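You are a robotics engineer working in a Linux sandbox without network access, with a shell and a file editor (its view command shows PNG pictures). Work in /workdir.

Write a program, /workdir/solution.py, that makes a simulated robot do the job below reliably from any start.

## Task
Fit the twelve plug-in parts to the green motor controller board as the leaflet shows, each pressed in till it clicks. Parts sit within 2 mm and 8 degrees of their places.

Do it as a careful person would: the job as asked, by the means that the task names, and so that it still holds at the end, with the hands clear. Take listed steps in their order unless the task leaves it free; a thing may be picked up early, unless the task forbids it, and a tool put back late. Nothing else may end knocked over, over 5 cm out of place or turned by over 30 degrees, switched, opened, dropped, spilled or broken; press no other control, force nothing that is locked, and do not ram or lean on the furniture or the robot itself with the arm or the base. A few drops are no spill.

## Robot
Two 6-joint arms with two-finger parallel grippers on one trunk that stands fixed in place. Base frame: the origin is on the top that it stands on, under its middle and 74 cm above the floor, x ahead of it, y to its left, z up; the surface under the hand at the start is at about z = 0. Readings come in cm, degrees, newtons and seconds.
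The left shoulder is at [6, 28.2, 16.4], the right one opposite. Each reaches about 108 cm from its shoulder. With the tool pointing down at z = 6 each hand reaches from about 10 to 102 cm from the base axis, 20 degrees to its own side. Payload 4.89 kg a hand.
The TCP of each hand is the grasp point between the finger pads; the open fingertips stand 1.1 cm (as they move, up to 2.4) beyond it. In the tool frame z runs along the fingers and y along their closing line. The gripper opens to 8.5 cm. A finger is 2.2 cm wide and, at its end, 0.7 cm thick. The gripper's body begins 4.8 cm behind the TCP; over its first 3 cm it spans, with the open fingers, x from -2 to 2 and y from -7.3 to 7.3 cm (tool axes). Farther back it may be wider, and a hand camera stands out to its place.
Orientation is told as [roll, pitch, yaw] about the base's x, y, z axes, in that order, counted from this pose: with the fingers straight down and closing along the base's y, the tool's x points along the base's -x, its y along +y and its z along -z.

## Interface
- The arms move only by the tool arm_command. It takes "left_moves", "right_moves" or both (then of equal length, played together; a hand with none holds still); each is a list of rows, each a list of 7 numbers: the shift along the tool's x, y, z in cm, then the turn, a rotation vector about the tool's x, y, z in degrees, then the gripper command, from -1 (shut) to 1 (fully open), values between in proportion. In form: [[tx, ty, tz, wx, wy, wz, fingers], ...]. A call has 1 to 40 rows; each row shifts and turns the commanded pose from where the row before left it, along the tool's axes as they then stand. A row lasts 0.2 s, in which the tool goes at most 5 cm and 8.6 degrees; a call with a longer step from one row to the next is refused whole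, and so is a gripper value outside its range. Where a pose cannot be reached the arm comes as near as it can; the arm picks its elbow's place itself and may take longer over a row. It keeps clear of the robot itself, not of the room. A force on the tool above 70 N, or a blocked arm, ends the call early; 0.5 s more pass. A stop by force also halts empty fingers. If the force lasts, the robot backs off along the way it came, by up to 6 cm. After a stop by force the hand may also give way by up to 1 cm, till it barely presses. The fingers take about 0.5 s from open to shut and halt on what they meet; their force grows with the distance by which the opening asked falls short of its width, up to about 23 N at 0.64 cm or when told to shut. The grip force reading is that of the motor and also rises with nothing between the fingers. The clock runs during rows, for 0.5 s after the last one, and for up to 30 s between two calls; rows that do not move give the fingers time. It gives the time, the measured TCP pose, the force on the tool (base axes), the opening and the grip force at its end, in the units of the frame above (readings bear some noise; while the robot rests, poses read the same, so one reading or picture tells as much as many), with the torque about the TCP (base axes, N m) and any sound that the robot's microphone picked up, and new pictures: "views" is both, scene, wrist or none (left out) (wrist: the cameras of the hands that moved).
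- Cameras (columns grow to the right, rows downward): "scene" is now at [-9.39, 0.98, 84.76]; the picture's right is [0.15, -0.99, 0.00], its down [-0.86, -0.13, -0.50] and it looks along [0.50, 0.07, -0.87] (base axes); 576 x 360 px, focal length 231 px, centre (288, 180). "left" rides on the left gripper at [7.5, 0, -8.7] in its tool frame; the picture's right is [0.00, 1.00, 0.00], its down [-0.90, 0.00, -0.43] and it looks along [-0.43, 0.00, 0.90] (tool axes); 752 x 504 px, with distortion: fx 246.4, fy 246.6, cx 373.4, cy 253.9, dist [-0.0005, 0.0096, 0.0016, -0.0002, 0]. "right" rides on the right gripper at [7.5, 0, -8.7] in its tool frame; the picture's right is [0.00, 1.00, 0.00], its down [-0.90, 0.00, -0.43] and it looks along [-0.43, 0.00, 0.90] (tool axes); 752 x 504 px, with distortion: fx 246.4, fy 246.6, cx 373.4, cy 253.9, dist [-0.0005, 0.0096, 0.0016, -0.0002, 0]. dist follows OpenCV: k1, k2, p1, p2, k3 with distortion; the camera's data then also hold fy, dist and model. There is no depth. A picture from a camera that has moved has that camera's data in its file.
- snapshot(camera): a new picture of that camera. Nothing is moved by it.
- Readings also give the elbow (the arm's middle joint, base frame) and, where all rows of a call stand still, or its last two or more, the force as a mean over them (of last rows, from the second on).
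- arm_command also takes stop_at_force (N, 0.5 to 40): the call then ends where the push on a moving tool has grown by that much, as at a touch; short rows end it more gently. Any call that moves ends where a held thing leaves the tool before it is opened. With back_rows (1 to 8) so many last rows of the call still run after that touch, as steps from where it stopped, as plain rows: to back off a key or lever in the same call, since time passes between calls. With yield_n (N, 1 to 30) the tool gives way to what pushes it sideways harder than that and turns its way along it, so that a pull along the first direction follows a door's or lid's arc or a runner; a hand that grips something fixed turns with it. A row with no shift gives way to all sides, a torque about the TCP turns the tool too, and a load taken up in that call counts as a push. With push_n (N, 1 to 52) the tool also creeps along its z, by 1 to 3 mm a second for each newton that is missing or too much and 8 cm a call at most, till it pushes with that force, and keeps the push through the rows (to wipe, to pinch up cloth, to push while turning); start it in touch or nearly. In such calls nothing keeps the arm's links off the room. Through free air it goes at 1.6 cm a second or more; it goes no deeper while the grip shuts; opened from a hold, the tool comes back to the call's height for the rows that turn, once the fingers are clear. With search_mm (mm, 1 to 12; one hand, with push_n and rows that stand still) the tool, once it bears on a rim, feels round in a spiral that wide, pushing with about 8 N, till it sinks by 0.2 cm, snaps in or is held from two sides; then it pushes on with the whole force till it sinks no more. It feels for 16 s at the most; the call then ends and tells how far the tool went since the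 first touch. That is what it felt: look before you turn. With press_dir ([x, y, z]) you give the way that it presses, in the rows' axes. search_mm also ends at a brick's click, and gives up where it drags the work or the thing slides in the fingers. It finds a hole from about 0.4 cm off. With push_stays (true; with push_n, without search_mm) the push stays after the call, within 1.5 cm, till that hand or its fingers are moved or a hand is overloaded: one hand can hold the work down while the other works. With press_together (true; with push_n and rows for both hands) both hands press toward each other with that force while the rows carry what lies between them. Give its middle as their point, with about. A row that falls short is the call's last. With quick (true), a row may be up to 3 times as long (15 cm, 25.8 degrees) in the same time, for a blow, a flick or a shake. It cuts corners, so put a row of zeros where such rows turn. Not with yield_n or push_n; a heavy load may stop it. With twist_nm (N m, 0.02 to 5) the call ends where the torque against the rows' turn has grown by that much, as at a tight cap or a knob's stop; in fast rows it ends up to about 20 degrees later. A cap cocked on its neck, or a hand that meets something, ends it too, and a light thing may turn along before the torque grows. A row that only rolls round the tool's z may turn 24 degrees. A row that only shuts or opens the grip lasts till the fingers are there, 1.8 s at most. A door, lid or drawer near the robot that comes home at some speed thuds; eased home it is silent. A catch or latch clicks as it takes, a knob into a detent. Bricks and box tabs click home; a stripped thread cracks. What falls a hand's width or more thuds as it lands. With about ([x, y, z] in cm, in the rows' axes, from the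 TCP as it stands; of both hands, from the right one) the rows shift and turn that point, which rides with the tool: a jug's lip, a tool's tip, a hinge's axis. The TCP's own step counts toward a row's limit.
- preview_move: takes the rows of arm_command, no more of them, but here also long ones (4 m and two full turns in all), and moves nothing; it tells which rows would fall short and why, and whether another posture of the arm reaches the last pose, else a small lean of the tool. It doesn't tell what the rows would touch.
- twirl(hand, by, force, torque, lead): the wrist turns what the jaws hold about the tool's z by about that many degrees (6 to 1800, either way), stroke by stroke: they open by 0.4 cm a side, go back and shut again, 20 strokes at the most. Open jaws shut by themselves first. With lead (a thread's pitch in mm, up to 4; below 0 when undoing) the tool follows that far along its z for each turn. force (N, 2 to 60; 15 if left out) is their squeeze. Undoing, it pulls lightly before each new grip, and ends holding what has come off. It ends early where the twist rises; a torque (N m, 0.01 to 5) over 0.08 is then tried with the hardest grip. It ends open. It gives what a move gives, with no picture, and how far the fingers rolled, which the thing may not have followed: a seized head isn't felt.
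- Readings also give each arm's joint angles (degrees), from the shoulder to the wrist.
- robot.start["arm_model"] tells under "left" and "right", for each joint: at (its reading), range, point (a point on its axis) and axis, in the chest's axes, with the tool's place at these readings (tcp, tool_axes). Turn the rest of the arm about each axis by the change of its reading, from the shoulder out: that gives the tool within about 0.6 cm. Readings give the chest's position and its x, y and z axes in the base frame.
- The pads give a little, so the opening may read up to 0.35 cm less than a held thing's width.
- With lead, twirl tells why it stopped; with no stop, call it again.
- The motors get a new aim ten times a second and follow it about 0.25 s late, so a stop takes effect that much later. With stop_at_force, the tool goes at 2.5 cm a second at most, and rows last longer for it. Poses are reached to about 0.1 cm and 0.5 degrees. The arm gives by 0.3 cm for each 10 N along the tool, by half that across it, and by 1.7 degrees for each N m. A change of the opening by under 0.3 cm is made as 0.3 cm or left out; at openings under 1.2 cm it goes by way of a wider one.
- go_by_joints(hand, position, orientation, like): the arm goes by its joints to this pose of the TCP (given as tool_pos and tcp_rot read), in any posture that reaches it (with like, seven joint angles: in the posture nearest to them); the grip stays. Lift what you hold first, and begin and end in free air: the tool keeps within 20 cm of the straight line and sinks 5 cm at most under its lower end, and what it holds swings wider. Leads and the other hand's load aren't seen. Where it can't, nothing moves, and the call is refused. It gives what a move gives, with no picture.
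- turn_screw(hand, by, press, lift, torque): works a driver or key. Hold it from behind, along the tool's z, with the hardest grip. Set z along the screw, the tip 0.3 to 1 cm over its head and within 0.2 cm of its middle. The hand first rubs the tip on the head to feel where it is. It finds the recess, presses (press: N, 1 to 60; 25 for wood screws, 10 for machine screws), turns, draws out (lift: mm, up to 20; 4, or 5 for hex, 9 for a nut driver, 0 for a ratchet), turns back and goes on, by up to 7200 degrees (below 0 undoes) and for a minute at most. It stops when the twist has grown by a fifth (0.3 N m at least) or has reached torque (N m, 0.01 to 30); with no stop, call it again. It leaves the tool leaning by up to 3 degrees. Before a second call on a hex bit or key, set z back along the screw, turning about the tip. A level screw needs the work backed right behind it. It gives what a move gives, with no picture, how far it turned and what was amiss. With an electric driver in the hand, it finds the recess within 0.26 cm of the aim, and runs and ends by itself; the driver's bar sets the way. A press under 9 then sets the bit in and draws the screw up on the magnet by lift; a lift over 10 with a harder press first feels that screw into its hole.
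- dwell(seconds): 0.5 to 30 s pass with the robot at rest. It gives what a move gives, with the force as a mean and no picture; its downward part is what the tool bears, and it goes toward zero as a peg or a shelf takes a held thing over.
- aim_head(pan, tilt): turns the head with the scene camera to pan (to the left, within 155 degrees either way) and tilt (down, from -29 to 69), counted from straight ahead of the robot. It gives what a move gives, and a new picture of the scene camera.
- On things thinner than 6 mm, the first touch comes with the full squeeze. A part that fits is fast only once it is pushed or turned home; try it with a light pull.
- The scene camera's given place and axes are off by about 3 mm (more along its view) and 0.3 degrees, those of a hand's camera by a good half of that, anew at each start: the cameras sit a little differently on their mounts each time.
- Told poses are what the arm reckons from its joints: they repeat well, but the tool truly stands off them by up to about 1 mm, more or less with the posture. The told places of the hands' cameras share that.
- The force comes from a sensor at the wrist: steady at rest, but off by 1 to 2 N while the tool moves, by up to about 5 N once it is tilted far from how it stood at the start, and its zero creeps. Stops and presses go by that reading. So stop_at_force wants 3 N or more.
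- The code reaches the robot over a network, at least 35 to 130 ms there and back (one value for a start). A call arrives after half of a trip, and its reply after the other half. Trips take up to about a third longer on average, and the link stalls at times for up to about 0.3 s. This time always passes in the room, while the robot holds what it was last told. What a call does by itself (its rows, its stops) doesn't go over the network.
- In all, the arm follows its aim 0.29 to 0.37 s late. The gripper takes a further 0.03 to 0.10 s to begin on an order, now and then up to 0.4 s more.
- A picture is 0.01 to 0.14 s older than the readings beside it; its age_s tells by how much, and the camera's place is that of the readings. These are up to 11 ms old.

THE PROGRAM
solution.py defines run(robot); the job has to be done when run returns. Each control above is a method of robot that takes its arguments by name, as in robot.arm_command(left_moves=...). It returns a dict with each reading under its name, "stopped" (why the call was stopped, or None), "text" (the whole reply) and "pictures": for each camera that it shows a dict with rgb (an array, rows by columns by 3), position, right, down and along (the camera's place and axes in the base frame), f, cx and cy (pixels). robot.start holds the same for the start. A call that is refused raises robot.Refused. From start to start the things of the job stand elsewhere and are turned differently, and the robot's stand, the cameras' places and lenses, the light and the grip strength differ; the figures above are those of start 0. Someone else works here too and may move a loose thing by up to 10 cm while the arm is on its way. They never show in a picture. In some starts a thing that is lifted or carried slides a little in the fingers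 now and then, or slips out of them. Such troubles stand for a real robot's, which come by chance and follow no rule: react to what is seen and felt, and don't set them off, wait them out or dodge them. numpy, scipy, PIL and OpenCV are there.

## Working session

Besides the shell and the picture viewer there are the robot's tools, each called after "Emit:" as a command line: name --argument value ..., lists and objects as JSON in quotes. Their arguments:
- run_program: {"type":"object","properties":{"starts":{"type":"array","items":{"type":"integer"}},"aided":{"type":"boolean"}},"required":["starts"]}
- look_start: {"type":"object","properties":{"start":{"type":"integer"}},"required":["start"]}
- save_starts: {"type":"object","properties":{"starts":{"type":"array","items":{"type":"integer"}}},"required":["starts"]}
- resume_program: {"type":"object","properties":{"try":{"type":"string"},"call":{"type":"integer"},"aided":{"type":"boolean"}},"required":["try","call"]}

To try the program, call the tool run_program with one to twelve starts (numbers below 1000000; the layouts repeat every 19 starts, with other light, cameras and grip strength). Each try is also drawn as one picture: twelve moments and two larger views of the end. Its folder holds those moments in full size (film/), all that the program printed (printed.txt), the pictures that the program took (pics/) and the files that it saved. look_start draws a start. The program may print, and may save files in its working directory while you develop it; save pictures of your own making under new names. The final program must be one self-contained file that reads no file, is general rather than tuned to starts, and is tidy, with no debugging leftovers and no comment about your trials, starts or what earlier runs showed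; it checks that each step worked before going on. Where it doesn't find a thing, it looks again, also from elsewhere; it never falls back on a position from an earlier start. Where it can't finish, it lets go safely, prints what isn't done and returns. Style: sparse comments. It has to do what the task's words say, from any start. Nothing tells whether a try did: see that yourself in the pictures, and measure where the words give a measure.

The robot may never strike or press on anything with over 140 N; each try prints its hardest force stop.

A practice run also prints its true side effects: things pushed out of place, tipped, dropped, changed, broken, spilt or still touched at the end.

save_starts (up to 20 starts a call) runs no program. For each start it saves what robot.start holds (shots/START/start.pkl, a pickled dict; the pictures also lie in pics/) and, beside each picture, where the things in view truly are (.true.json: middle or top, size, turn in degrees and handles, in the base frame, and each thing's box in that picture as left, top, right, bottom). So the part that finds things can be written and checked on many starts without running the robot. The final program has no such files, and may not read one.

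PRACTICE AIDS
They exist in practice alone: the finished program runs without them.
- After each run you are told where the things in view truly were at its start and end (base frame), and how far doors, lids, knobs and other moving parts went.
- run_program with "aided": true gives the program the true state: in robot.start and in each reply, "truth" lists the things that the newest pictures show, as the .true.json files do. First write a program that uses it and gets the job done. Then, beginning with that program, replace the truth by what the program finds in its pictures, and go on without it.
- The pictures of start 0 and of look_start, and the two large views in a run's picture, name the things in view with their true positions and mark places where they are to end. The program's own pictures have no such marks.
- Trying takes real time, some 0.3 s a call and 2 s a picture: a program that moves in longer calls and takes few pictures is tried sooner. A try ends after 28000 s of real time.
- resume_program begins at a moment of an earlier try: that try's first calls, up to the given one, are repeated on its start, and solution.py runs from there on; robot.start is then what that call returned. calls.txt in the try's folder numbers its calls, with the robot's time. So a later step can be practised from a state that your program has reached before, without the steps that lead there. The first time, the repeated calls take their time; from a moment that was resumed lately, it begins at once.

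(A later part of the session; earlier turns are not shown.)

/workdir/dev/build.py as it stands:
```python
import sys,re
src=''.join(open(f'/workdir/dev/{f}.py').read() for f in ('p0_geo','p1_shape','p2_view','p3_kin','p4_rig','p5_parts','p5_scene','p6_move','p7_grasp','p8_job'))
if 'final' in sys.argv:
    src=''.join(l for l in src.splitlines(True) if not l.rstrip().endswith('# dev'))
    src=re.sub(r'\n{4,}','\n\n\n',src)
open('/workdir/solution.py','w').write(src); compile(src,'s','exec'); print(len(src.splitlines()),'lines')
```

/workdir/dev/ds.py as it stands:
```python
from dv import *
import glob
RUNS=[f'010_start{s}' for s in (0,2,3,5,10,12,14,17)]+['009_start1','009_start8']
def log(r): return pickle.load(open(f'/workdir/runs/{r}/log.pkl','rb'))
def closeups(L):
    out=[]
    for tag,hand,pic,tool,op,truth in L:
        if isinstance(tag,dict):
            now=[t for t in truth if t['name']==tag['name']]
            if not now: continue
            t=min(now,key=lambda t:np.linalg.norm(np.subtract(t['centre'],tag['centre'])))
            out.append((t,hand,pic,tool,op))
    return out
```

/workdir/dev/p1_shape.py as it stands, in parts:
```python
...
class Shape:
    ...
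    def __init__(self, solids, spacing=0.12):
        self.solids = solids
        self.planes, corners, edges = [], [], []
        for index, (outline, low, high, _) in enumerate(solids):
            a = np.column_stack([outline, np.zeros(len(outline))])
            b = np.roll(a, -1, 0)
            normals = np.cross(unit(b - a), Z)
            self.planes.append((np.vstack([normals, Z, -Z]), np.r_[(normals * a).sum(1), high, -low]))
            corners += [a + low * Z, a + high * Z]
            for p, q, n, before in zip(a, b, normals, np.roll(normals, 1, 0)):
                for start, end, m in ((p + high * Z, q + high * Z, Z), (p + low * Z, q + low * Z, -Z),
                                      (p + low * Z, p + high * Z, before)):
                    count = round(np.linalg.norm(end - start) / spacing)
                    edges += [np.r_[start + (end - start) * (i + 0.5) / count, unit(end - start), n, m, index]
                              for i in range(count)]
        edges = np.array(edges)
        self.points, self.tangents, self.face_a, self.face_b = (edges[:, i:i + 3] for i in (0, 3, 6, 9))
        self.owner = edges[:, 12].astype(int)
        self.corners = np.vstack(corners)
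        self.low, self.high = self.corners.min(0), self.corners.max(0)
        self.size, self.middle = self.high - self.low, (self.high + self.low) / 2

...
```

```bash
cd /workdir/dev; cat p5_scene.py p6_move.py p7_grasp.py
```

```text
# ---------------------------------------------------------------- what is known of the table

CELL, LOOSE_HEIGHT, CRUISE = 0.25, 3.5, 4.2
ROWS, COLUMNS = np.arange(-15, 90, CELL), np.arange(-80, 80, CELL)
CELLS = lattice(ROWS, COLUMNS, [0.0])
ROBOT_FEET = Shape([disc(16.4, 0, 22, 'robot', 6, y, 12) for y in (-42, 42)] + [disc(12.6, 0, 9, 'robot', sides=12)], 9)
STAND_LEAN, STAND_DEPTH, STAND_HEIGHT = 27, 19, 27
Sighting = namedtuple('Sighting', 'point areas distance whole')


def cell_of(points):
    i = np.rint((np.nan_to_num(points[..., :2]) - CELLS[0, :2]) / CELL).astype(int)
    return np.clip(i[..., 0], 0, len(ROWS) - 1) * len(COLUMNS) + np.clip(i[..., 1], 0, len(COLUMNS) - 1)


def standing_box(pose, x, y, width, depth, height):
    return pose @ shift(x, y, height / 2), np.array([width, depth, height]) / 2


def misfit(kind, sighting):
    weights = np.ones(len(kind.areas))
    weights[:2] = 0.5 if kind.areas[2:].any() else 1.0
    return np.linalg.norm(weights * (np.sqrt(sighting.areas) - np.sqrt(kind.areas))) + 0.7 * (not sighting.whole)


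def blobs(view):
    """The small things that the view shows on the mat."""
    things = cv2.morphologyEx(((view.classes >= PALE) & view.clear).astype(np.uint8), cv2.MORPH_OPEN, np.ones((2, 2)))
    count, labels, stats, centres = cv2.connectedComponentsWithStats(things)
    fringe = cv2.dilate((view.classes > BLACK).astype(np.uint8), np.ones((3, 3))) & (view.classes <= BLACK)
    cut = set(labels[cv2.erode(view.clear.astype(np.uint8), np.ones((5, 5)), borderValue=0) == 0])
    found = []
    for i in np.flatnonzero(stats[1:, 4] >= 12) + 1:
        x, y, width, height = stats[i, :4]
        window = np.s_[y:y + height, x:x + width]
        point, ray = view.on_plane(centres[i:i + 1], 1.0)[0], view.rays(centres[i])
        distance = np.linalg.norm(point - view.eye)
        scale = distance / np.linalg.norm(ray) / view.focal[0]
        pixels = view.classes[window][(labels[window] == i) & (fringe[window] == 0)]
        areas = np.bincount(pixels, minlength=len(CLASSES)) * scale ** 2 / np.linalg.norm(ray)
        if 0.8 < areas.sum() < 50 and max(width, height) * scale < 16 and distance < min(70, 2.4 * view.eye[2]):
            found.append(Sighting(point, np.r_[areas[PALE] + 0.5 * areas[DIM], areas[BLACK] + 0.5 * areas[DIM],
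                                               areas[BLACK + 1:]], distance, i not in cut))
    return found


def board_outline(view):
    """(how far from the board's size, pose) of the green patch that is most like the board."""
    best = 99.0, None
    green = (view.classes == CLASSES.index('green')).astype(np.uint8)
    for contour in cv2.findContours(green, cv2.RETR_EXTERNAL, cv2.CHAIN_APPROX_NONE)[0]:
        (x, y), (width, depth), angle = cv2.minAreaRect(view.on_plane(contour[:, 0], PCB)[:, :2].astype(np.float32))
        error = np.abs(np.sort([width, depth]) - BOARD.size[1::-1]).sum()
        if error < best[0]:
            best = error, shift(x, y) @ turn(Z, angle + 90 * (width < depth))
    return best


class Scene:
    """The board, the leaflets' stands, where the mat is bare, and what was seen lying on it."""

    def __init__(self):
        self.free, self.lately, self.ever = np.zeros((3, len(CELLS)), bool)
        self.board = None
        self.fitted, self.sightings = [], []
        self.stands = [standing_box(np.eye(4), 80, 0, 80, 200, STAND_HEIGHT)]
        self.stands_seen = False

    def fixtures(self):
        if self.board is None:
            return []
        sizes = ((0, 0, 26.2, 16.9, 0.5), (0, 0, 25.2, 15.1, RIM), (9.4, -4.9, 3.2, 4.4, 4), (3.4, -4.8, 0.7, 0.7, 4.4))
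        return [standing_box(self.board, *size) for size in sizes] + [
            kind.shape.box(self.board @ shift(*place)) for kind, place in self.fitted]

    def note(self, view, held=()):
        """Takes in a new view. held: the box of what is in the hand."""
        boxes = [(pose, half + 0.25) for pose, half in self.fixtures()] + self.stands * self.stands_seen + list(held)
        classify(view, lambda rays: strikes(boxes, view.eye, rays) | (ROBOT_FEET.cast(view.eye, rays)[1] >= 0))
        bare = cv2.morphologyEx((view.classes <= SHADE).astype(np.uint8), cv2.MORPH_OPEN, np.ones((5, 5)))
        _, labels, stats, _ = cv2.connectedComponentsWithStats(bare)
        bare = np.r_[False, stats[1:, 4] > 600][labels]

        spread = np.hypot(*(CELLS - view.eye)[:, :2].T) / view.eye[2]
        near = np.flatnonzero(spread < 1.9)
        u = view.project(CELLS[near])
        seen = ((u > 2) & (u < view.size - 3)).all(1) & view.at(view.clear, u)
        mat = view.at(bare, u)
        self.lately[near[seen & mat]] = self.ever[near[seen & mat]] = True
        judged = near[seen & (mat | (spread[near] < 1.2))]
        self.free[judged] = self.lately[judged]

        def outdated(old):
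            return (view.sees(old.point, 20)[0] and view.at(view.clear, view.project(old.point))[0]
                    and np.linalg.norm(old.point - view.eye) < min(max(24, old.distance), 1.5 * view.eye[2]))

        self.sightings = [old for old in self.sightings if not outdated(old)] + blobs(view)

    def start_afresh(self):
        """From here on, older views no longer vouch for bare mat."""
        self.lately[:] = False

    def forget(self, point):
        self.sightings = [s for s in self.sightings if np.linalg.norm((s.point - point)[:2]) > 2.5]

    def find_stands(self):
        """Behind the board the mat ends at the foot of leaning leaflets, which stand against the wall."""
        x, y = self.board[:2, 3]
        unseen = ~self.ever.reshape(len(ROWS), -1)
        solid = cv2.morphologyEx(unseen.astype(np.uint8), cv2.MORPH_OPEN, np.ones((24, 36))) * (ROWS > x + 9)[:, None]
        foot = np.median(ROWS[solid.argmax(0)][np.abs(COLUMNS - y) < 12]) - 0.6
        blocked = np.r_[0, solid[(ROWS > foot + 3) & (ROWS < foot + 7)].mean(0) > 0.7, 0]
        self.stands = [standing_box(np.eye(4), foot + STAND_DEPTH + 10, 0, 20, 400, 200)]
        length = STAND_HEIGHT / math.cos(math.radians(STAND_LEAN))
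        for first, last in np.flatnonzero(np.diff(blocked)).reshape(-1, 2):
            low, high = COLUMNS[first] - 50 * (first == 0), COLUMNS[last - 1] + 50 * (last == len(COLUMNS))
            face = shift(foot, (low + high) / 2) @ turn(Y, STAND_LEAN)
            self.stands.append(standing_box(face, 9, 0, 18, high - low + 1, length))
        self.stands_seen = True

    def distances(self, part=None):
        """For each cell, how far it is from the nearest one with something unknown on it, the given part left out."""
        free = self.free.copy()
        for pose, half in self.fixtures()[:1]:
            free |= (np.abs(apply(inv(pose), CELLS)[:, :2]) < half[:2] + 0.7).all(1)
        if part is not None:
            near = np.flatnonzero(np.linalg.norm(CELLS - part.centre, axis=1) < 8)
            box = [part.kind.shape.box(part.pose, 0.3)]
            behind = [strikes(box, view.eye, CELLS[near] - view.eye) for view in part.views]
            unseen = [~view.at(view.clear, view.project(CELLS[near])) for view in part.views]
            free[near] |= np.all(np.logical_or(behind, unseen), 0) & np.any(behind, 0)
        free = cv2.morphologyEx(free.reshape(len(ROWS), -1).astype(np.uint8), cv2.MORPH_CLOSE, np.ones((2, 2)))
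        return cv2.distanceTransform(free, cv2.DIST_L2, 5).ravel() * CELL - CELL / 2

# ---------------------------------------------------------------- getting about

PARKINGS = (-60, -110, -150, -15, 30)
CLOSE_LOOKS = ((-6, 5.8, 1.5), (0, 8, 1.5), (-25, 8.5, 0), (0, 12, 0), (-30, 16, -4))
WIDE_LOOKS = ((0, 15, 3), (0, 21, 3), (-25, 18, -5))


def parked(angle):
    return np.array([angle, -25.0, 98.0, 73.0, 90.0, 0.0])


def raised(pose, height):
    return shift(z=max(0.0, height - pose[2, 3])) @ pose


def with_load(balls, points):
    return np.vstack([balls, np.column_stack([points, np.zeros(len(points))])])


def lowest(pose, balls):
    return (apply(pose, balls[:, :3])[:, 2] - balls[:, 3]).min()


def above(pose, balls):
    """The pose lifted till the balls are clear of whatever may lie on the table."""
    return shift(z=max(0.0, CRUISE - lowest(pose, balls))) @ pose


class Pilot:
    """Plans and makes moves that keep clear of the robot and of what is known of the table."""

    def __init__(self, rig, scene):
        self.rig, self.scene = rig, scene
        self.hand = HANDS[1]

    def parking_for(self, hand, poses):
        """The parking angle of the other arm that gives these poses room, the present one if it will do."""
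        joints = inverse(hand, poses)
        now = self.rig.joints(other(hand))[0]
        angles = sorted(PARKINGS, key=lambda a: (abs(a - now) > 3, PARKINGS.index(a)))
        rooms = [min(body_room(hand, joints, parked(a)).min(), 4.0) for a in angles]
        return angles[int(np.argmax(rooms))], max(rooms)

    def slack(self, hand, poses, balls, distances=None):
        """For each pose, the room it has beyond what is needed; with distances, also to loose things."""
        poses, scene = np.array(poses), self.scene
        joints = inverse(hand, poses)
        centres, radii = place_balls(hand, poses, joints, balls)
        slacks = [body_room(hand, joints, None) - 1.2, box_rooms(centres, radii, scene.stands).min(1) - 1.0]
        if scene.board is not None:
            slacks.append(box_rooms(centres, radii, scene.fixtures()).min(1) - 0.25)
        if distances is not None:
            over = np.maximum(centres[..., 2] - LOOSE_HEIGHT, 0)
            slacks.append((np.hypot(np.maximum(distances[cell_of(centres)], 0), over) - radii).min(1) - 0.25)
        return np.min(slacks, 0)

    def effort(self, hand, poses):
        """How awkward it is to bring this hand to each pose."""
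        joints = inverse(hand, poses)
        reach = np.linalg.norm(np.array(poses)[:, :3, 3] - arm_base(hand), axis=1)
        return np.nan_to_num(np.abs(joints - self.rig.joints(hand)).max(1) / 90 + np.abs(joints[:, 5]) / 250
                             + np.abs(reach - 42) / 12 + (hand != self.hand), nan=99)

    def route(self, hand, goal, load=()):
        """A way to the goal: up, across and down. load holds the points of what is carried (tool frame)."""
        rig, scene = self.rig, self.scene
        start, boxes = rig.aim[hand], scene.stands + scene.fixtures()
        balls = with_load(hand_balls(rig.opening(hand)), np.reshape(load, (-1, 3)))
        wanted = np.r_[0.3, CRUISE - 0.1, [3.0] * len(scene.stands), [0.7] * (len(boxes) - len(scene.stands))]

        def rooms(poses):
            joints = inverse(hand, poses)
            if not np.abs(np.diff(joints, axis=0)).max(initial=0) < 40:
                return np.full(len(wanted), -99.0)
            centres, radii = place_balls(hand, np.array(poses), joints, balls)
            return np.r_[body_room(hand, joints, rig.joints(other(hand))).min(), (centres[..., 2] - radii).min(),
                         box_rooms(centres, radii, boxes).min(0)]

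        needed = np.minimum(np.minimum(rooms([start]), rooms([goal])) - 0.15, wanted)
        hubs = [None] + [arm_base(hand) + reach * np.array([math.cos(a), SIDE[hand] * math.sin(a), 0])
                         for reach, a in ((40, 0.9), (33, 0.5), (45, 1.2), (33, 0.0), (26, 0.8))]
        low = min(start[2, 3], goal[2, 3])
        for lift, hub in itertools.product((0, 0.7, 1.5, 2.5, 4, 6, 9, 13, 20, 30), hubs):
            if hub is not None and lift not in (1.5, 4, 13, 30):
                continue
            stops = [raised(start, low + lift), raised(goal, low + lift)]
            if hub is not None:
                stops.insert(1, tool_pose(hub + (low + lift) * Z, heading(hub - arm_base(hand))))
            for way in (swing, lambda _, a, b: line(a, b, 3.0)):
                across = [stops[0]] + [pose for a, b in zip(stops, stops[1:]) for pose in way(hand, a, b)]
                path = line(start, stops[0]) + across[1:] + line(stops[-1], goal)
                if (rooms([start] + path) >= needed).all():
                    room = rooms(across)
                    if room[1] >= wanted[1] and (room[2:] >= 0.7).all() and rig.allows(hand, path):
                        return path
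        return None

    def go(self, hand, goal, load=()):
        path = self.route(hand, goal, load)
        if path is None:
            return False
        self.rig.move(hand, path)
        return True

    def park(self, hand, angle=PARKINGS[0]):
        if np.abs(self.rig.joints(hand) - parked(angle)).max() < 3:
            return True
        return self.go(hand, forward(hand, parked(angle))[0][0])

    def make_way(self, hand, poses, empty=True):
        """Parks the other arm where it leaves room for these poses."""
        angle, room = self.parking_for(hand, poses)
        self.hand = hand
        return room > 0.8 and (self.park(other(hand), angle)
                               or (empty and self.park(hand) and self.park(other(hand), angle)))

    def bring(self, hand, pose, opening, then=()):
        """Brings an empty hand to the pose, with room to go on to the poses in then. Returns whether it could."""
        if not self.make_way(hand, [pose, *then]):
            return False
        if opening < self.rig.asked[hand] - 0.01:
            if self.rig.aim[hand][2, 3] < CRUISE + 2.5:
                self.rig.move(hand, [raised(self.rig.aim[hand], CRUISE + 2.5)])
            self.rig.fingers(hand, opening)
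        if not self.go(hand, pose):
            return False
        if opening > self.rig.asked[hand] + 0.01:
            self.rig.fingers(hand, opening)
        return True

    def look(self, hand, held=()):
        view = self.rig.look(hand)
        self.scene.note(view, held)
        return view

    def look_at(self, point, taken=(), stances=CLOSE_LOOKS):
        """Takes a view of the point, from another side than the views already taken."""
        poses = [shift(point[0], point[1], point[2] - 1 + height) @ turn(Z, yaw) @ tool_pose((past, 0, 0), 0, pitch)
                 for pitch, height, past in stances for yaw in range(-180, 180, 20)]
        eyes = np.array([apply(pose, (7.5, 0, -8.7)) for pose in poses])
        cost = np.repeat(np.arange(len(stances)), 18) + sum(
            8 * np.maximum(unit((eyes - point)[:, :2]) @ unit((view.eye - point)[:2]) + 0.2, 0) for view in taken)
        if self.scene.board is not None and point[2] < PCB:
            cost = cost + [3 * strikes(self.scene.fixtures(), eye, (point * (1, 1, 0) - eye)[None])[0] for eye in eyes]
        options = [(c, hand, pose) for hand in HANDS for c, slack, pose in zip(
            cost + self.effort(hand, poses), self.slack(hand, poses, hand_balls(OPEN)), poses) if slack > 0.6]
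        for _, hand, pose in sorted(options, key=lambda option: option[0])[:40]:
            if self.bring(hand, pose, OPEN):
                return self.look(hand)
        raise Trouble('found no place to look from')

# ---------------------------------------------------------------- grips and places

PLAY, MOST_TILT = 1.1, 56
# tool: its pose in the part's frame. up: the part's direction that is to point up when it is put down; None: fit it.
Grip = namedtuple('Grip', 'hand tool width up')


class Part:
    """A part as it was seen lying."""

    def __init__(self, kind, pose, views):
        self.kind, self.pose, self.views = kind, pose, views

    @property
    def centre(self):
        return apply(self.pose, self.kind.shape.middle)

    @property
    def up(self):
        return self.pose[2, :3]


def angle_between(a, b):
    return math.degrees(math.acos(np.clip(a @ b, -1, 1)))


def pinch(tip, closing, along, width):
    return frame(np.cross(closing, along), closing, along, tip - along * finger_reach(width))


def fitting_grips(kind):
    """(rank, tool pose, width) of the grips from straight above with which the part can be fitted."""
    axes = [(rank, twin[:3, :3] @ axis * side, width, tip) for rank, (axis, width, tip) in enumerate(kind.holds)
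            for side in (1, -1) for twin in (kind.symmetry[:12:2] if len(kind.symmetry) > 2 else kind.symmetry[:1])]
    return [(rank, pinch(np.array(tip), axis, -Z, width), width) for rank, axis, width, tip in axes]


def turning_grips(part):
    """(cost, tool pose, width, new up) of grips that let the part be put down more upright, or at least elsewhere."""
    kind, up = part.kind, part.up
    corners, body = kind.shape.corners, Shape(kind.shape.solids[:1], 9).middle
    lean = angle_between(up, Z)
    axes = [X, Y] if abs(up[2]) > 0.97 else [unit(np.cross(up, Z))] + [Z] * int(abs(up[2]) < 0.1)
    grips = []
    for closing in [side * axis for axis in axes for side in (1, -1)]:
        level = unit(up - closing * (up @ closing))
        extent = corners @ closing
        centre = body + closing * ((extent.max() + extent.min()) / 2 - body @ closing)
        turns = [0.0]
        for goal in [(rest @ twin)[2, :3] for rest in kind.rests for twin in kind.symmetry]:
            by = math.degrees(math.atan2(np.cross(level, goal) @ closing, level @ goal))
            if abs(goal @ closing) < 0.15 and angle_between(goal, Z) < lean - 15 and 0 < by < 126:
                turns.append(round(min(by, 2 * MOST_TILT - 2)))
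        for by, tilt in itertools.product(set(turns), (0, 20, 35, 45, 55)):
            if abs(tilt - by) > MOST_TILT:
                continue
            along, new_up = (turn(closing, a)[:3, :3] @ level * s for a, s in ((tilt, -1), (by, 1)))
            tip = centre + 0.6 * along
            for side, slant in [(level, tilt), (new_up, tilt - by)] * 4:
                height = 1.1 * abs(math.sin(math.radians(slant))) + 0.2 + (corners @ side).min()
                tip = tip + side * max(0.0, height - tip @ side)
            if np.ptp(extent) < OPEN - 0.6 and (tip - centre) @ along > -0.65:
                cost = angle_between(new_up, Z) / 8 + (abs(tilt - by / 2 - 2) + 10 * (by == 0) * tilt / 20) / 25
                grips.append((cost, pinch(tip, closing, along, np.ptp(extent)), np.ptp(extent), new_up))
    return grips


def spread(width):
    return min(width + PLAY, OPEN)


class Planner:
    """Chooses how to take a part, and where to put it down."""

    def __init__(self, pilot):
        self.pilot, self.scene = pilot, pilot.scene

    def open_spots(self, hand, kind, origin, distances, count=14):
        """(cost, point) of some bare places where this hand works with ease, near the origin if it can be."""
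        steps = np.arange(-45, 46, 2.5)
        points = lattice(steps, steps, [0.0]) + origin * (1, 1, 0)
        room = np.minimum(distances[cell_of(points)], box_rooms(
            points[:, None], 0.0, self.scene.fixtures() + self.scene.stands).min(1))
        for sighting in self.scene.sightings:
            if np.linalg.norm((sighting.point - origin)[:2]) > 2.5:
                room = np.minimum(room, np.linalg.norm((points - sighting.point)[:, :2], axis=1) - 1)
        room -= np.linalg.norm(kind.shape.size[:2]) / 2
        reach = np.linalg.norm(points - arm_base(hand), axis=1)
        cost = (np.linalg.norm((points - origin)[:, :2], axis=1) / 6 + 0.7 * np.maximum(4.5 - room, 0)
                + np.maximum(np.abs(reach - 45) - 15, 0) / 3 + np.maximum(22 - points[:, 0], 0) / 2)
        spots = []
        for i in np.argsort(cost):
            if room[i] > 1.8 and all(np.linalg.norm(points[i] - p) > 2 + len(spots) / 2 for _, p in spots):
                spots.append((cost[i], points[i]))
                if len(spots) == count:
                    break
        return spots

    def set_downs(self, kind, grip, spots, distances):
        """(cost, tool pose) of the ways to put the gripped part on one of the spots, best first."""
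        x = unit(np.cross(X if abs(grip.up[0]) < 0.9 else Y, grip.up))
        pose = inv(frame(x, np.cross(grip.up, x), grip.up, kind.shape.middle))
        balls = hand_balls(spread(grip.width))
        tool = pose @ grip.tool
        height = max(-apply(pose, kind.shape.corners)[:, 2].min(), 0.1 - lowest(tool, hand_balls(grip.width)))
        if not spots or height + apply(pose, kind.shape.corners)[:, 2].min() > 0.5:
            return []
        poses = [shift(*point + height * Z) @ turn(Z, yaw) @ tool for _, point in spots for yaw in range(0, 360, 30)]
        slack = self.pilot.slack(grip.hand, poses, balls, distances)
        cost = np.repeat([c for c, _ in spots], 12) + self.pilot.effort(grip.hand, poses) + np.maximum(1.5 - slack, 0)
        return [(cost[i], poses[i]) for i in np.argsort(cost) if slack[i] > 0]

    def fits_with(self, kind, grip, seat):
        """Whether the hand, gripping so, has room at the part's seat."""
        poses = [shift(z=lift) @ seat @ grip.tool for lift in (0, 2.5)]
        balls = hand_balls(spread(grip.width) - 0.3)
        balls = balls[apply(poses[0], balls[:, :3])[:, 2] > RIM + 0.8]
        return self.pilot.slack(grip.hand, poses, balls).min() > 0 and self.pilot.parking_for(grip.hand, poses)[1] > 1.2

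    def grips(self, part, seat):
        """The grips that have room, best first."""
        kind, pilot, distances = part.kind, self.pilot, self.scene.distances(part)
        shapes = turning_grips(part)
        if part.up[2] > 0.97:
            shapes = [(20 + c, *rest) for c, *rest in shapes] + [
                (2 * rank + extra, tool, width, up) for rank, tool, width in fitting_grips(kind)
                for extra, up in ((0, None), (15, Z))]
        options = []
        for hand, (cost, tool, width, up) in itertools.product(HANDS, shapes):
            pose, balls = part.pose @ tool, hand_balls(spread(width))
            slack = pilot.slack(hand, [pose, above(pose, balls)], balls, distances).min()
            if slack > 0:
                cost += pilot.effort(hand, [pose])[0] + 2 * max(0.0, 0.8 - slack)
                options.append((cost, Grip(hand, tool, width, up)))
        spots = {hand: self.open_spots(hand, kind, part.centre, distances) for hand in HANDS}
        for _, grip in sorted(options, key=lambda option: option[0]):
            if pilot.parking_for(grip.hand, [part.pose @ grip.tool])[1] > 1.2 and (
                    self.fits_with(kind, grip, seat) if grip.up is None
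                    else self.set_downs(kind, grip, spots[grip.hand], distances)):
                yield grip
```

```bash
cd /workdir/dev; cat p8_job.py; cat all.py; ls ../runs/011_start0 ../runs/011_start0/pics
```

```text
# ---------------------------------------------------------------- the job

PRESS = 34.0


class Job:
    def __init__(self, robot):
        self.rig, self.scene = Rig(robot), Scene()
        self.pilot = Pilot(self.rig, self.scene)
        self.planner = Planner(self.pilot)
        self.plan = plan_of_assembly()
        self.kinds = list(dict.fromkeys(kind for kind, _, _ in self.plan))
        self.grip = None

    # ---- getting to know the table

    def survey(self):
        rig, scene, pilot = self.rig, self.scene, self.pilot
        for hand in HANDS:
            rig.move(hand, [raised(rig.aim[hand], STAND_HEIGHT + 6)])
            pilot.park(hand)
        views = []
        for hand in HANDS:
            side = -SIDE[hand]
            for x, y, yaw, pitch in ((30, 40, 0, -12), (28, 14, 0, -8), (26, 14, -140, 0), (32, 28, 170, 0)):
                if pilot.bring(hand, tool_pose((x, side * y, STAND_HEIGHT + 5), side * yaw, pitch), OPEN):
                    views.append(pilot.look(hand))
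        error, board = min((board_outline(view) for view in views), key=lambda found: found[0])
        if error > 3:
            raise Trouble('the board was not found')
        scene.board = board
        scene.find_stands()
        self.measure_board()
        scene.sightings = []
        for view in views:
            scene.note(view)

    def measure_board(self):
        """Finds the board's pose, and how each hand's camera sits on its mount, from close views."""
        rig, scene = self.rig, self.scene
        shots = []
        for hand in HANDS[::-1]:
            for height, yaw, back in ((15, 0, 0), (10, 90, 0), (10, -90, 0), (10, 0, 2), (13, 150, 3)):
                pose = tool_pose(scene.board[:3, 3] + (-back, 0, height), yaw)
                if self.pilot.slack(hand, [pose], hand_balls(OPEN))[0] > 1.5 and self.pilot.bring(hand, pose, OPEN):
                    shots.append((hand, self.pilot.look(hand)))
        if not shots:
            raise Trouble('the board cannot be looked at')
        views = [view for _, view in shots]

        def attempt(rough):
            def board(v):
                return rough @ nudge([*v[:3], 0, 0, v[3]])

            def place(v, i):
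                mount = v[4:16].reshape(2, 6)[HANDS.index(shots[i][0])]
                return inv(views[i].camera @ nudge(mount) @ shift(*v[16 + 3 * i:19 + 3 * i])) @ board(v)

            sigma = [0.5, 0.5, 0.03, 2] + [0.2, 0.2, 0.2, 0.25, 0.25, 0.25] * 2 + [0.03] * 3 * len(views)
            v, support = fit_edges(BOARD, views, place, sigma, (8, 8, 6, 4, 3, 2, 2, 1.5))
            return support, board(v), v[4:16].reshape(2, 6)

        support, scene.board, mounts = max((attempt(scene.board @ turn(Z, a)) for a in (0, 180)), key=lambda a: a[0])
        print('board', len(shots), round(support, 2), scene.board[:3, 3].round(2), round(heading(scene.board[:3, 0]), 2), mounts.round(2).tolist())  # dev
        if support < 0.25:
            raise Trouble('the board was not made out')
        rig.mount = {hand: nudge(mount) for hand, mount in zip(HANDS, mounts)}

    # ---- finding a part

    def likeliest(self, kind, tried, limit):
        def cost(sighting):
            aside = np.linalg.norm(sighting.point - self.scene.board[:3, 3])
            rival = min(misfit(k, sighting) for k in self.kinds)
            return (misfit(kind, sighting) / math.sqrt(kind.areas.sum()) + 0.5 * (misfit(kind, sighting) - rival)
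                    + max(0.0, aside - 50) / 15)

        fresh = [s for s in self.scene.sightings if all(np.linalg.norm(s.point - point) > 2 for point in tried)]
        best = min(fresh, key=cost, default=None)
        return best if best is not None and cost(best) < limit else None

    def locate(self, kind, last_seen):
        """Examines the likely things in turn; where none is the part, looks about, farther and farther."""
        tried = []
        vantages = lattice([8, 22, 36, 50], self.scene.board[1, 3] + np.arange(-40, 41, 20), [1.0])
        vantages = [last_seen] + sorted(vantages, key=lambda point: np.linalg.norm(point - last_seen))
        for count, vantage in enumerate([None] + vantages):
            if vantage is not None:
                try:
                    self.scene.start_afresh()
                    self.pilot.look_at(vantage, stances=WIDE_LOOKS)
                except Trouble:
                    continue
            while sighting := self.likeliest(kind, tried, min(0.6 + 0.05 * count, 1.2)):
                tried.append(sighting.point)
                last_seen[:] = sighting.point
                part = self.examine(kind, sighting.point)
                if part:
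                    return part
        raise Trouble(f'no {kind.name} was found')

    def examine(self, kind, point):
        """Looks at a thing from several sides till its pose is plain. None if it is not of this kind, or gone."""
        views, part = [], None
        self.scene.start_afresh()
        for _ in range(5):
            try:
                view = self.pilot.look_at(point, views)
            except Trouble:
                return part
            near = [s for s in blobs(view) if np.linalg.norm(s.point - point) < 2.2]
            if near and not views:
                point = min(near, key=lambda s: misfit(kind, s)).point
            views.append(view)
            pose, margin = recognise(kind, views, point)
            print('  look', self.pilot.hand, point.round(1), 'up', pose[2, :3].round(1), 'margin', round(margin, 1), [round(share(kind, [v], pose), 2) for v in views])  # dev
            if min(share(kind, [v], pose) for v in views) < 0.35:
                return None
            if len(views) == 1 and not kind.areas[2:].any():
                rivals = [k for k in self.kinds if k is not kind and not k.areas[2:].any()]
                if any(agreement(k, views, recognise(k, views, point)[0])[0] > agreement(kind, views, pose)[0] + 0.4
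                       for k in rivals):
                    return None
            part = Part(kind, pose, views)
            point = part.centre
            if len(views) > 1 and margin > 0.3 * math.sqrt(kind.areas.sum()):
                break
        return part

    # ---- holding a part

    def pick(self, part, seat):
        """Takes the part with the best grip that can be reached, and lifts it."""
        rig, pilot, kind = self.rig, self.pilot, part.kind
        for grip in itertools.islice(self.planner.grips(part, seat), 12):
            hand, opening, pose = grip.hand, spread(grip.width), part.pose @ grip.tool
            hover = above(pose, hand_balls(opening))
            onward = [pose] + ([seat @ grip.tool] if grip.up is None else [])
            if pilot.parking_for(hand, onward)[1] < 1.2:
                onward = [pose]
            if pilot.bring(hand, hover, opening, onward) and rig.allows(hand, line(hover, pose)):
                break
        else:
            raise Trouble(f'no way to take the {kind.name}')
        view = pilot.look(hand)
        print('  pick', hand, 'tilt', round(angle_between(pose[:3, 2], -Z)), 'w', round(grip.width, 2), 'to', grip.up if grip.up is None else grip.up.round(1), 'share', round(share(kind, [view], part.pose), 2))  # dev
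        settled = settle(kind, [view], part.pose)[0]
        if gap(settled, part.pose, kind.shape.middle)[0] > 0.3 or share(kind, [view], part.pose) < 0.35:
            raise Trouble(f'the {kind.name} has moved')
        part.views.append(view)
        part.pose = settle(kind, part.views, part.pose)[0]
        pose = part.pose @ grip.tool
        rig.move(hand, [shift(z=hover[2, 3] - pose[2, 3]) @ pose])
        if rig.feel(hand, (0, 0, pose[2, 3] + 0.3 - rig.aim[hand][2, 3]), 6, 0.4):
            raise Trouble('the fingers met something on the way down')
        rig.move(hand, [pose], stop_at_force=6)
        rig.rest(hand)
        self.grip = grip._replace(tool=inv(part.pose) @ rig.tool(hand))
        self.grip.tool[:3, 3] += self.grip.tool[:3, 1] * ((grip.tool - self.grip.tool)[:3, 3] @ grip.tool[:3, 1])
        self.grip.tool[:3, :3] = grip.tool[:3, :3]
        rig.fingers(hand, 0)
        self.check_hold(kind)
        self.scene.forget(part.centre)
        rig.move(hand, [above(rig.aim[hand], self.laden(kind))])
        self.sight_held(kind)

    def check_hold(self, kind):
        print('  width', self.rig.opening(self.grip.hand), round(self.grip.width, 2))  # dev
        if not -0.4 < self.rig.opening(self.grip.hand) - self.grip.width < 0.25:
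            raise Trouble(f'the {kind.name} is not in the fingers as it should be')

    def load(self, kind):
        return apply(inv(self.grip.tool), kind.shape.corners)

    def laden(self, kind):
        return with_load(hand_balls(self.grip.width), self.load(kind))

    def sight_held(self, kind):
        """Looks how the part sits in the fingers. Returns the view."""
        hand = self.grip.hand
        view = self.pilot.look(hand, [kind.shape.box(self.rig.aim[hand] @ inv(self.grip.tool), 0.4)])
        expected = view.tool @ inv(self.grip.tool)
        x, y, z = view.tool[:3, :3].T
        centre = view.tool.copy()
        centre[:3, 3] = apply(expected, kind.shape.middle)

        def moved(v):
            return centre @ nudge(v) @ inv(centre) @ expected

        v, support = fit_edges(kind.shape, [view], lambda v, i: inv(view.camera) @ moved(v),
                               [0.12, 0.06, 0.06, 0.7, 2, 0.7])
        print('  held', v.round(2), round(support, 2), round(share(kind, [view], moved(v)), 2))  # dev
        self.keep(kind, view, moved(v), 'held')  # dev
        self.grip = self.grip._replace(tool=inv(moved(v)) @ view.tool)
        return view

    def put_down(self, kind, origin, distances):
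        """Sets the held part on a bare spot, turned as the grip intends or else as it hangs. Returns where."""
        rig, pilot, hand = self.rig, self.pilot, self.grip.hand
        spots = self.planner.open_spots(hand, kind, origin, distances)
        hanging = -self.grip.tool[:3, 2]
        rests = sorted(((rest @ twin)[2, :3] for rest in kind.rests for twin in kind.symmetry), key=lambda up: -up @ hanging)
        for up in [self.grip.up] * (self.grip.up is not None) + rests[:2] + [hanging]:
            for _, pose in self.planner.set_downs(kind, self.grip._replace(up=up), spots, distances)[:10]:
                hover = above(pose, self.laden(kind))
                if (pilot.make_way(hand, [hover, pose], empty=False) and pilot.go(hand, hover, self.load(kind))
                        and rig.allows(hand, line(hover, pose))):
                    if not rig.feel(hand, (0, 0, pose[2, 3] + 0.4 - hover[2, 3]), 5, 0.4):
                        rig.feel(hand, (0, 0, -0.65), 3.5)
                    point = apply(rig.tool(hand) @ inv(self.grip.tool), kind.shape.middle)
                    print('  put', point.round(2), 'tilt', round(angle_between(pose[:3, 2], -Z)), 'dz', (rig.tool(hand)[2, 3] - pose[2, 3]).round(2))  # dev
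                    self.let_go()
                    self.scene.sightings.append(Sighting(point, kind.areas, 0.0, True))
                    return point
        raise Trouble(f'found no place to put the {kind.name} down')

    def let_go(self, play=PLAY):
        hand, self.grip = self.grip.hand, None
        self.rig.fingers(hand, self.rig.opening(hand) + play)
        self.rig.move(hand, [shift(z=0.3) @ above(self.rig.aim[hand], hand_balls(self.rig.asked[hand]))])

    # ---- fitting a part

    def seat_seen(self, view, place, kind):
        """The part's seat as this view shows it, from the edges of the board round about."""
        solids = BOARD.solids + [(outline + at[:2], low + at[2], high + at[2], paint)
                                 for k, at in self.scene.fitted for outline, low, high, paint in k.shape.solids]
        nearby = Shape([s for s in solids if s[3] == 'board' or np.linalg.norm(s[0].mean(0) - place[:2]) < 9], 0.15)
        view = copy.copy(view)
        view.blockers = [kind.shape.box(view.tool @ inv(self.grip.tool), 0.12)]
        seat = self.scene.board @ shift(*place)
        v, support = fit_edges(nearby, [view], lambda v, i: inv(view.camera) @ seat @ nudge(v) @ shift(*-place),
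                               [0.1, 0.1, 0.05, 0.1, 0.1, 0.3])
        print('  seat', v.round(2), round(support, 2))  # dev
        return seat @ nudge(v) if support > 0.15 else seat

    def insert(self, kind, place):
        rig, pilot, hand = self.rig, self.pilot, self.grip.hand
        seat = self.scene.board @ shift(*place)
        entry = (4.4 if kind.seat > RIM else RIM) - kind.seat
        hover = shift(z=max(entry + 0.8, CRUISE + 0.1 - kind.seat)) @ seat @ self.grip.tool
        if not (pilot.make_way(hand, [hover, seat @ self.grip.tool], empty=False) and pilot.go(hand, hover, self.load(kind))):
            raise Trouble(f'no way to bring the {kind.name} to its socket')
        for _ in range(2):
            view = self.sight_held(kind)
            seat = self.seat_seen(view, place, kind)
            ready = shift(z=entry + 0.4) @ seat @ self.grip.tool
            rig.home_in(hand, ready)
        print('  ready', (inv(seat) @ rig.tool(hand) @ inv(self.grip.tool))[:3, 3].round(2))  # dev
        rig.heard = ''
        rig.feel(hand, (0, 0, -entry - 0.7), 5)
        print('  in', (inv(seat) @ rig.tool(hand) @ inv(self.grip.tool))[:3, 3].round(2), rig.force(hand))  # dev
        for _ in range(8):
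            if rig.heard or rig.force(hand)[2] > PRESS: break
            rig.feel(hand, (0, 0, -0.6), 8)
            print('  push', (inv(seat) @ rig.tool(hand) @ inv(self.grip.tool))[:3, 3].round(2), rig.force(hand), rig.heard)  # dev
        self.let_go(0.8)
        self.scene.fitted.append((kind, place))

    def assemble(self, kind, place):
        last_seen = self.scene.board[:3, 3] + Z
        for _ in range(5):
            try:
                part = self.locate(kind, last_seen)
                distances = self.scene.distances(part)
                self.pick(part, self.scene.board @ shift(*place))
                if self.grip.up is None:
                    self.insert(kind, place)
                    return True
                last_seen[:] = self.put_down(kind, part.centre, distances)
            except Trouble as trouble:
                print(trouble)
                if self.grip:
                    self.let_go()
        return False

    def keep(self, kind, view, pose, tag):  # dev
        KEPT.append((tag, kind.name, self.rig.last_picture, view.tool, self.rig.opening(self.pilot.hand), self.rig.mount[self.pilot.hand], pose, self.rig.state.get('truth')))  # dev


KEPT = []  # dev
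def run(robot):
    job = Job(robot)
    try:  # dev
        job.survey()
        for kind, x, y in job.plan:
            print(kind.name, job.rig.state['time_s'])  # dev
            job.assemble(kind, np.array([x, y, kind.seat]))
        job.pilot.park(job.pilot.hand)
    finally:  # dev
        import pickle; pickle.dump(KEPT, open('kept.pkl', 'wb'))  # dev
        print('.' * 2500)  # dev
from v import *
for f in ('p0_geo','p1_shape','p2_view','p3_kin','p4_rig','p5_parts','p5_scene'): exec(open(f'/workdir/dev/{f}.py').read())
src=open('/workdir/dev/dv.py').read(); exec(src[src.index('CAMT='):])
src=open('/workdir/dev/ds.py').read(); exec(src[src.index('import glob'):])
def show_map(sc):
    im=np.dstack([sc.ever*90+sc.free*120]*3).reshape(len(ROWS),-1,3).astype(np.uint8)
    px=lambda p:(int((p[1]-COLUMNS[0])/CELL),int((p[0]-ROWS[0])/CELL))
    for s in sc.sightings: cv2.circle(im,px(s.point),2,(0,0,255),-1)
    for P,h in sc.stands+sc.fixtures():
        c=apply(P,np.array([[-1,-1,-1],[-1,1,-1],[1,1,1],[1,-1,1]])*h); cv2.polylines(im,[np.array([px(p) for p in c])],True,(255,120,0))
    return im[::-1,::-1]
../runs/011_start0:
calls.txt
film
film.png
kept.pkl
pics
printed.txt
solution.py

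../runs/011_start0/pics:
000_left.json
000_left.png
000_right.json
000_right.png
000_scene.json
000_scene.png
012_left.json
012_left.png
017_left.json
017_left.png
022_left.json
022_left.png
028_left.json
028_left.png
035_right.json
035_right.png
040_right.json
040_right.png
045_right.json
045_right.png
051_right.json
051_right.png
056_right.json
056_right.png
061_right.json
061_right.png
066_right.json
066_right.png
071_right.json
071_right.png
076_right.json
076_right.png
085_left.json
085_left.png
089_left.json
089_left.png
095_left.json
095_left.png
099_left.json
099_left.png
104_left.json
104_left.png
109_left.json
109_left.png
113_left.json
113_left.png
118_left.json
118_left.png
123_left.json
123_left.png
128_left.json
128_left.png
```

```bash
cd /workdir/dev; sed -i 's/edges = np.array(edges)$/edges = np.reshape(edges, (-1, 13))/' p1_shape.py; sed -i "s/print('.' \* 2500)  # dev/print('.' * 1500)  # dev/" p8_job.py; python build.py; cat dv.py | head -80; cat ds.py
```

```text
1497 lines
from v import *
import os
for f in ('p0_geo','p1_shape','p2_view'): exec(open(f'/workdir/dev/{f}.py').read())
CAMT=frame([0,1,0],[-0.903,0,-0.4297],[-0.4297,0,0.903],[7.5,0,-8.75])
def mkview(p,opening=8.5,mount=np.eye(4)):
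    T=frame(p['right'],p['down'],p['along'],p['position'])
    return View(p,T@inv(CAMT),opening,mount)
def draw(view,shape,pose,half=50,scale=5,gamma=.6,at=None,others=()):
    c=view.project(apply(pose,shape.middle if at is None else at))[0].round()
    im=cv2.getRectSubPix(np.ascontiguousarray(view.rgb[:,:,::-1]),(2*half+1,2*half+1),tuple(c))
    im=cv2.resize(im,None,fx=scale,fy=scale,interpolation=cv2.INTER_CUBIC)
    im=(255*(np.clip(im,0,255)/255.)**gamma).astype(np.uint8)
    for (s,P),col in zip(((shape,pose),*others),[(0,0,255)]+[(0,255,255)]*20):
        i=s.visible_edges(apply(inv(P),view.eye)); W=apply(P,s.points[i]); W=W[view.sees(W)]
        for u in (view.project(W)-c+half+.5)*scale-.5:
            cv2.circle(im,tuple((u*8).round().astype(int)),7,col,-1,cv2.LINE_AA,3)
    return cv2.rotate(im,cv2.ROTATE_180)
def true_pose(t,shape):
    return shift(*t['centre'])@turn(Z,t['yaw'])@turn(X,t['tilt'])@shift(*-shape.middle)
def fit_dims(make,P,views,place,sigma,reaches=(3,2,2,1.5,1.5,1.5),ps=.1,fixed=()):
    """make(P)->solids; place(v,i,shape)"""
    keys=[k for k in P if k not in fixed]; P=dict(P); P0=dict(P); v=np.zeros(len(sigma)); sigma=np.array(sigma,float)
    for reach in reaches:
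        sh=make(P); found=[find_edges(w,sh,place(v,i),reach) for i,w in enumerate(views)]
        wt=np.concatenate([f[3] for f in found])
        def ms(v,s): return np.concatenate([((w.pixels(apply(place(v,i),s.points[f[0]]))-f[1])*f[2]).sum(1) for i,(w,f) in enumerate(zip(views,found))])
        r=ms(v,sh); J=[(ms(v+1e-3*e,sh)-r)/1e-3 for e in np.eye(len(v))]
        for k in keys:
            for eps in (1e-6,-1e-6):
                s=make({**P,k:P[k]+eps})
                if len(s.points)==len(sh.points): J.append((ms(v,s)-r)/eps); break
            else: J.append(r*0)
        J=np.array(J).T; sg=np.r_[sigma,[ps]*len(keys)]; x=np.r_[v,[P[k]-P0[k] for k in keys]]; step=np.zeros(len(x))
        for _ in range(6):
            w=wt/(1+((r+J@step)/(.25*reach))**2)**2
            H=J.T@(J*w[:,None])+np.diag(sg**-2); step=-np.linalg.solve(H,J.T@(w*r)+x/sg**2)
        v=v+step[:len(v)]
        for k,s in zip(keys,step[len(v):]): P[k]+=s
    sd=np.sqrt(np.diag(np.linalg.inv(H)))[len(v):]
    print('support',np.mean(wt*np.exp(-((r+J@step)/.7)**2)).round(2),' '.join(f'{k}={P[k]:.3f}({s:.2f})' for k,s in zip(keys,sd)))
    return P,v

PAL=np.array([(150,170,150),(100,120,100),(255,255,255),(120,90,90),(0,0,0),(0,0,220),(200,130,255),(160,0,130),(255,80,0),(0,170,0),(0,200,150),(0,230,255),(0,120,255)],np.uint8)
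def show_classes(v):
    im=PAL[v.classes]; im[~v.clear]=im[~v.clear]//2+np.array([60,30,0],np.uint8); return cv2.rotate(im,cv2.ROTATE_180)
def show(v,g=.7): return cv2.rotate((255*(np.clip(v.rgb[:,:,::-1],0,255)/255.)**g).astype(np.uint8),cv2.ROTATE_180)
from dv import *
import glob
RUNS=[f'010_start{s}' for s in (0,2,3,5,10,12,14,17)]+['009_start1','009_start8']
def log(r): return pickle.load(open(f'/workdir/runs/{r}/log.pkl','rb'))
def closeups(L):
    out=[]
    for tag,hand,pic,tool,op,truth in L:
        if isinstance(tag,dict):
            now=[t for t in truth if t['name']==tag['name']]
            if not now: continue
            t=min(now,key=lambda t:np.linalg.norm(np.subtract(t['centre'],tag['centre'])))
            out.append((t,hand,pic,tool,op))
    return out
```

Emit:
run_program --starts '[0]' --aided true

```text
start 0: the program ran to its end; ended at 1904 s after 1293 calls; force stops 0; side effects: none; picture: runs/012_start0/film.png
truly, at the start (base frame, cm): green terminal block middle [50.9, 3.6, 0.7], turned 44.0 degrees; orange terminal block middle [44.2, 28.6, 0.7], turned -98.0 degrees; pink fuse middle [26.3, 30.6, 0.7], turned -111.0 degrees; yellow fuse middle [36.0, -30.4, 0.7], turned 143.0 degrees; white relay middle [48.3, 19.9, 1.1], turned -148.0 degrees; white relay middle [24.3, -6.0, 1.1], turned 97.0 degrees; purple motor driver middle [20.2, -22.4, 1.1], turned 134.0 degrees; purple motor driver middle [23.4, 35.5, 1.1], turned 108.0 degrees; blue processor module middle [47.0, -33.9, 0.8], turned 17.0 degrees; red display module middle [35.8, 24.9, 0.9], turned 78.0 degrees; black knob middle [25.7, -28.1, 0.9], turned 109.0 degrees; leaflet middle [64.5, 3.2, 13.3], turned -91.0 degrees
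truly, at the end (base frame, cm): green terminal block middle [51.0, -1.6, 0.7], turned 0.0 degrees; yellow fuse middle [43.4, -9.0, 3.6], turned -90.0 degrees; white relay middle [38.6, -4.6, 4.2], turned 90.0 degrees; white relay middle [38.6, -9.0, 4.2], turned 90.0 degrees; purple motor driver middle [38.6, 5.0, 3.6], turned -90.0 degrees; purple motor driver middle [38.6, 9.0, 3.7], turned -89.0 degrees; blue processor module middle [38.5, 0.6, 3.8], turned -91.0 degrees; red display module middle [33.2, 5.6, 3.4], turned -90.0 degrees; black knob middle [33.0, -3.4, 4.0], turned 115.0 degrees; teal lithium cell middle [28.8, -65.8, 1.3], turned -90.0 degrees; teal lithium cell middle [28.8, -70.2, 1.3], turned -90.0 degrees; cream cell rest middle [28.8, -68.0, 0.5], turned -90.0 degrees; orange grip cover middle [47.8, -67.0, 1.0], turned -93.0 degrees
 by as much as was asked; the commanded  [-0.4 -0.8  2.3] 5.89 
  push [ 0.   -0.02  0.03] [-0.4 -0.8  2.3] 
   feel: stopped in row 7 (right hand): the force on the tool changed by as much as was asked; the commanded  [-0.4 -0.9  1.8] 5.89 
  push [ 0.   -0.02  0.03] [-0.4 -0.9  1.8] 
   feel: stopped in row 7 (right hand): the force on the tool changed by as much as was asked; the commanded  [ 0.  -0.4  2. ] 5.89 
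  push [-0.01 -0.02  0.03] [ 0.  -0.4  2. ] 
   feel: stopped in row 7 (right hand): the force on the tool changed by as much as was asked; the commanded  [-0.4 -0.2  2.1] 5.89 
  push [-0.01 -0.02  0.03] [-0.4 -0.2  2.1] 
   feel: stopped in row 7 (right hand): the force on the tool changed by as much as was asked; the commanded  [-0.1  0.4  2.1] 5.89 
  push [-0.01 -0.03  0.03] [-0.1  0.4  2.1] 
   feel: stopped in row 7 (right hand): the force on the tool changed by as much as was asked; the commanded  [-0.3  0.9  1.6] 5.89 
  push [-0.01 -0.03  0.03] [-0.3  0.9  1.6] 
............................................................................................................................................................................................................................................................................................................................................................................................................................................................................................................................................................................................................................................................................................................................................................................................................................................................................................................................................................................................................................................................................................................................................................................................................................................................................................................................................................................................................................................................................................................................................................
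```

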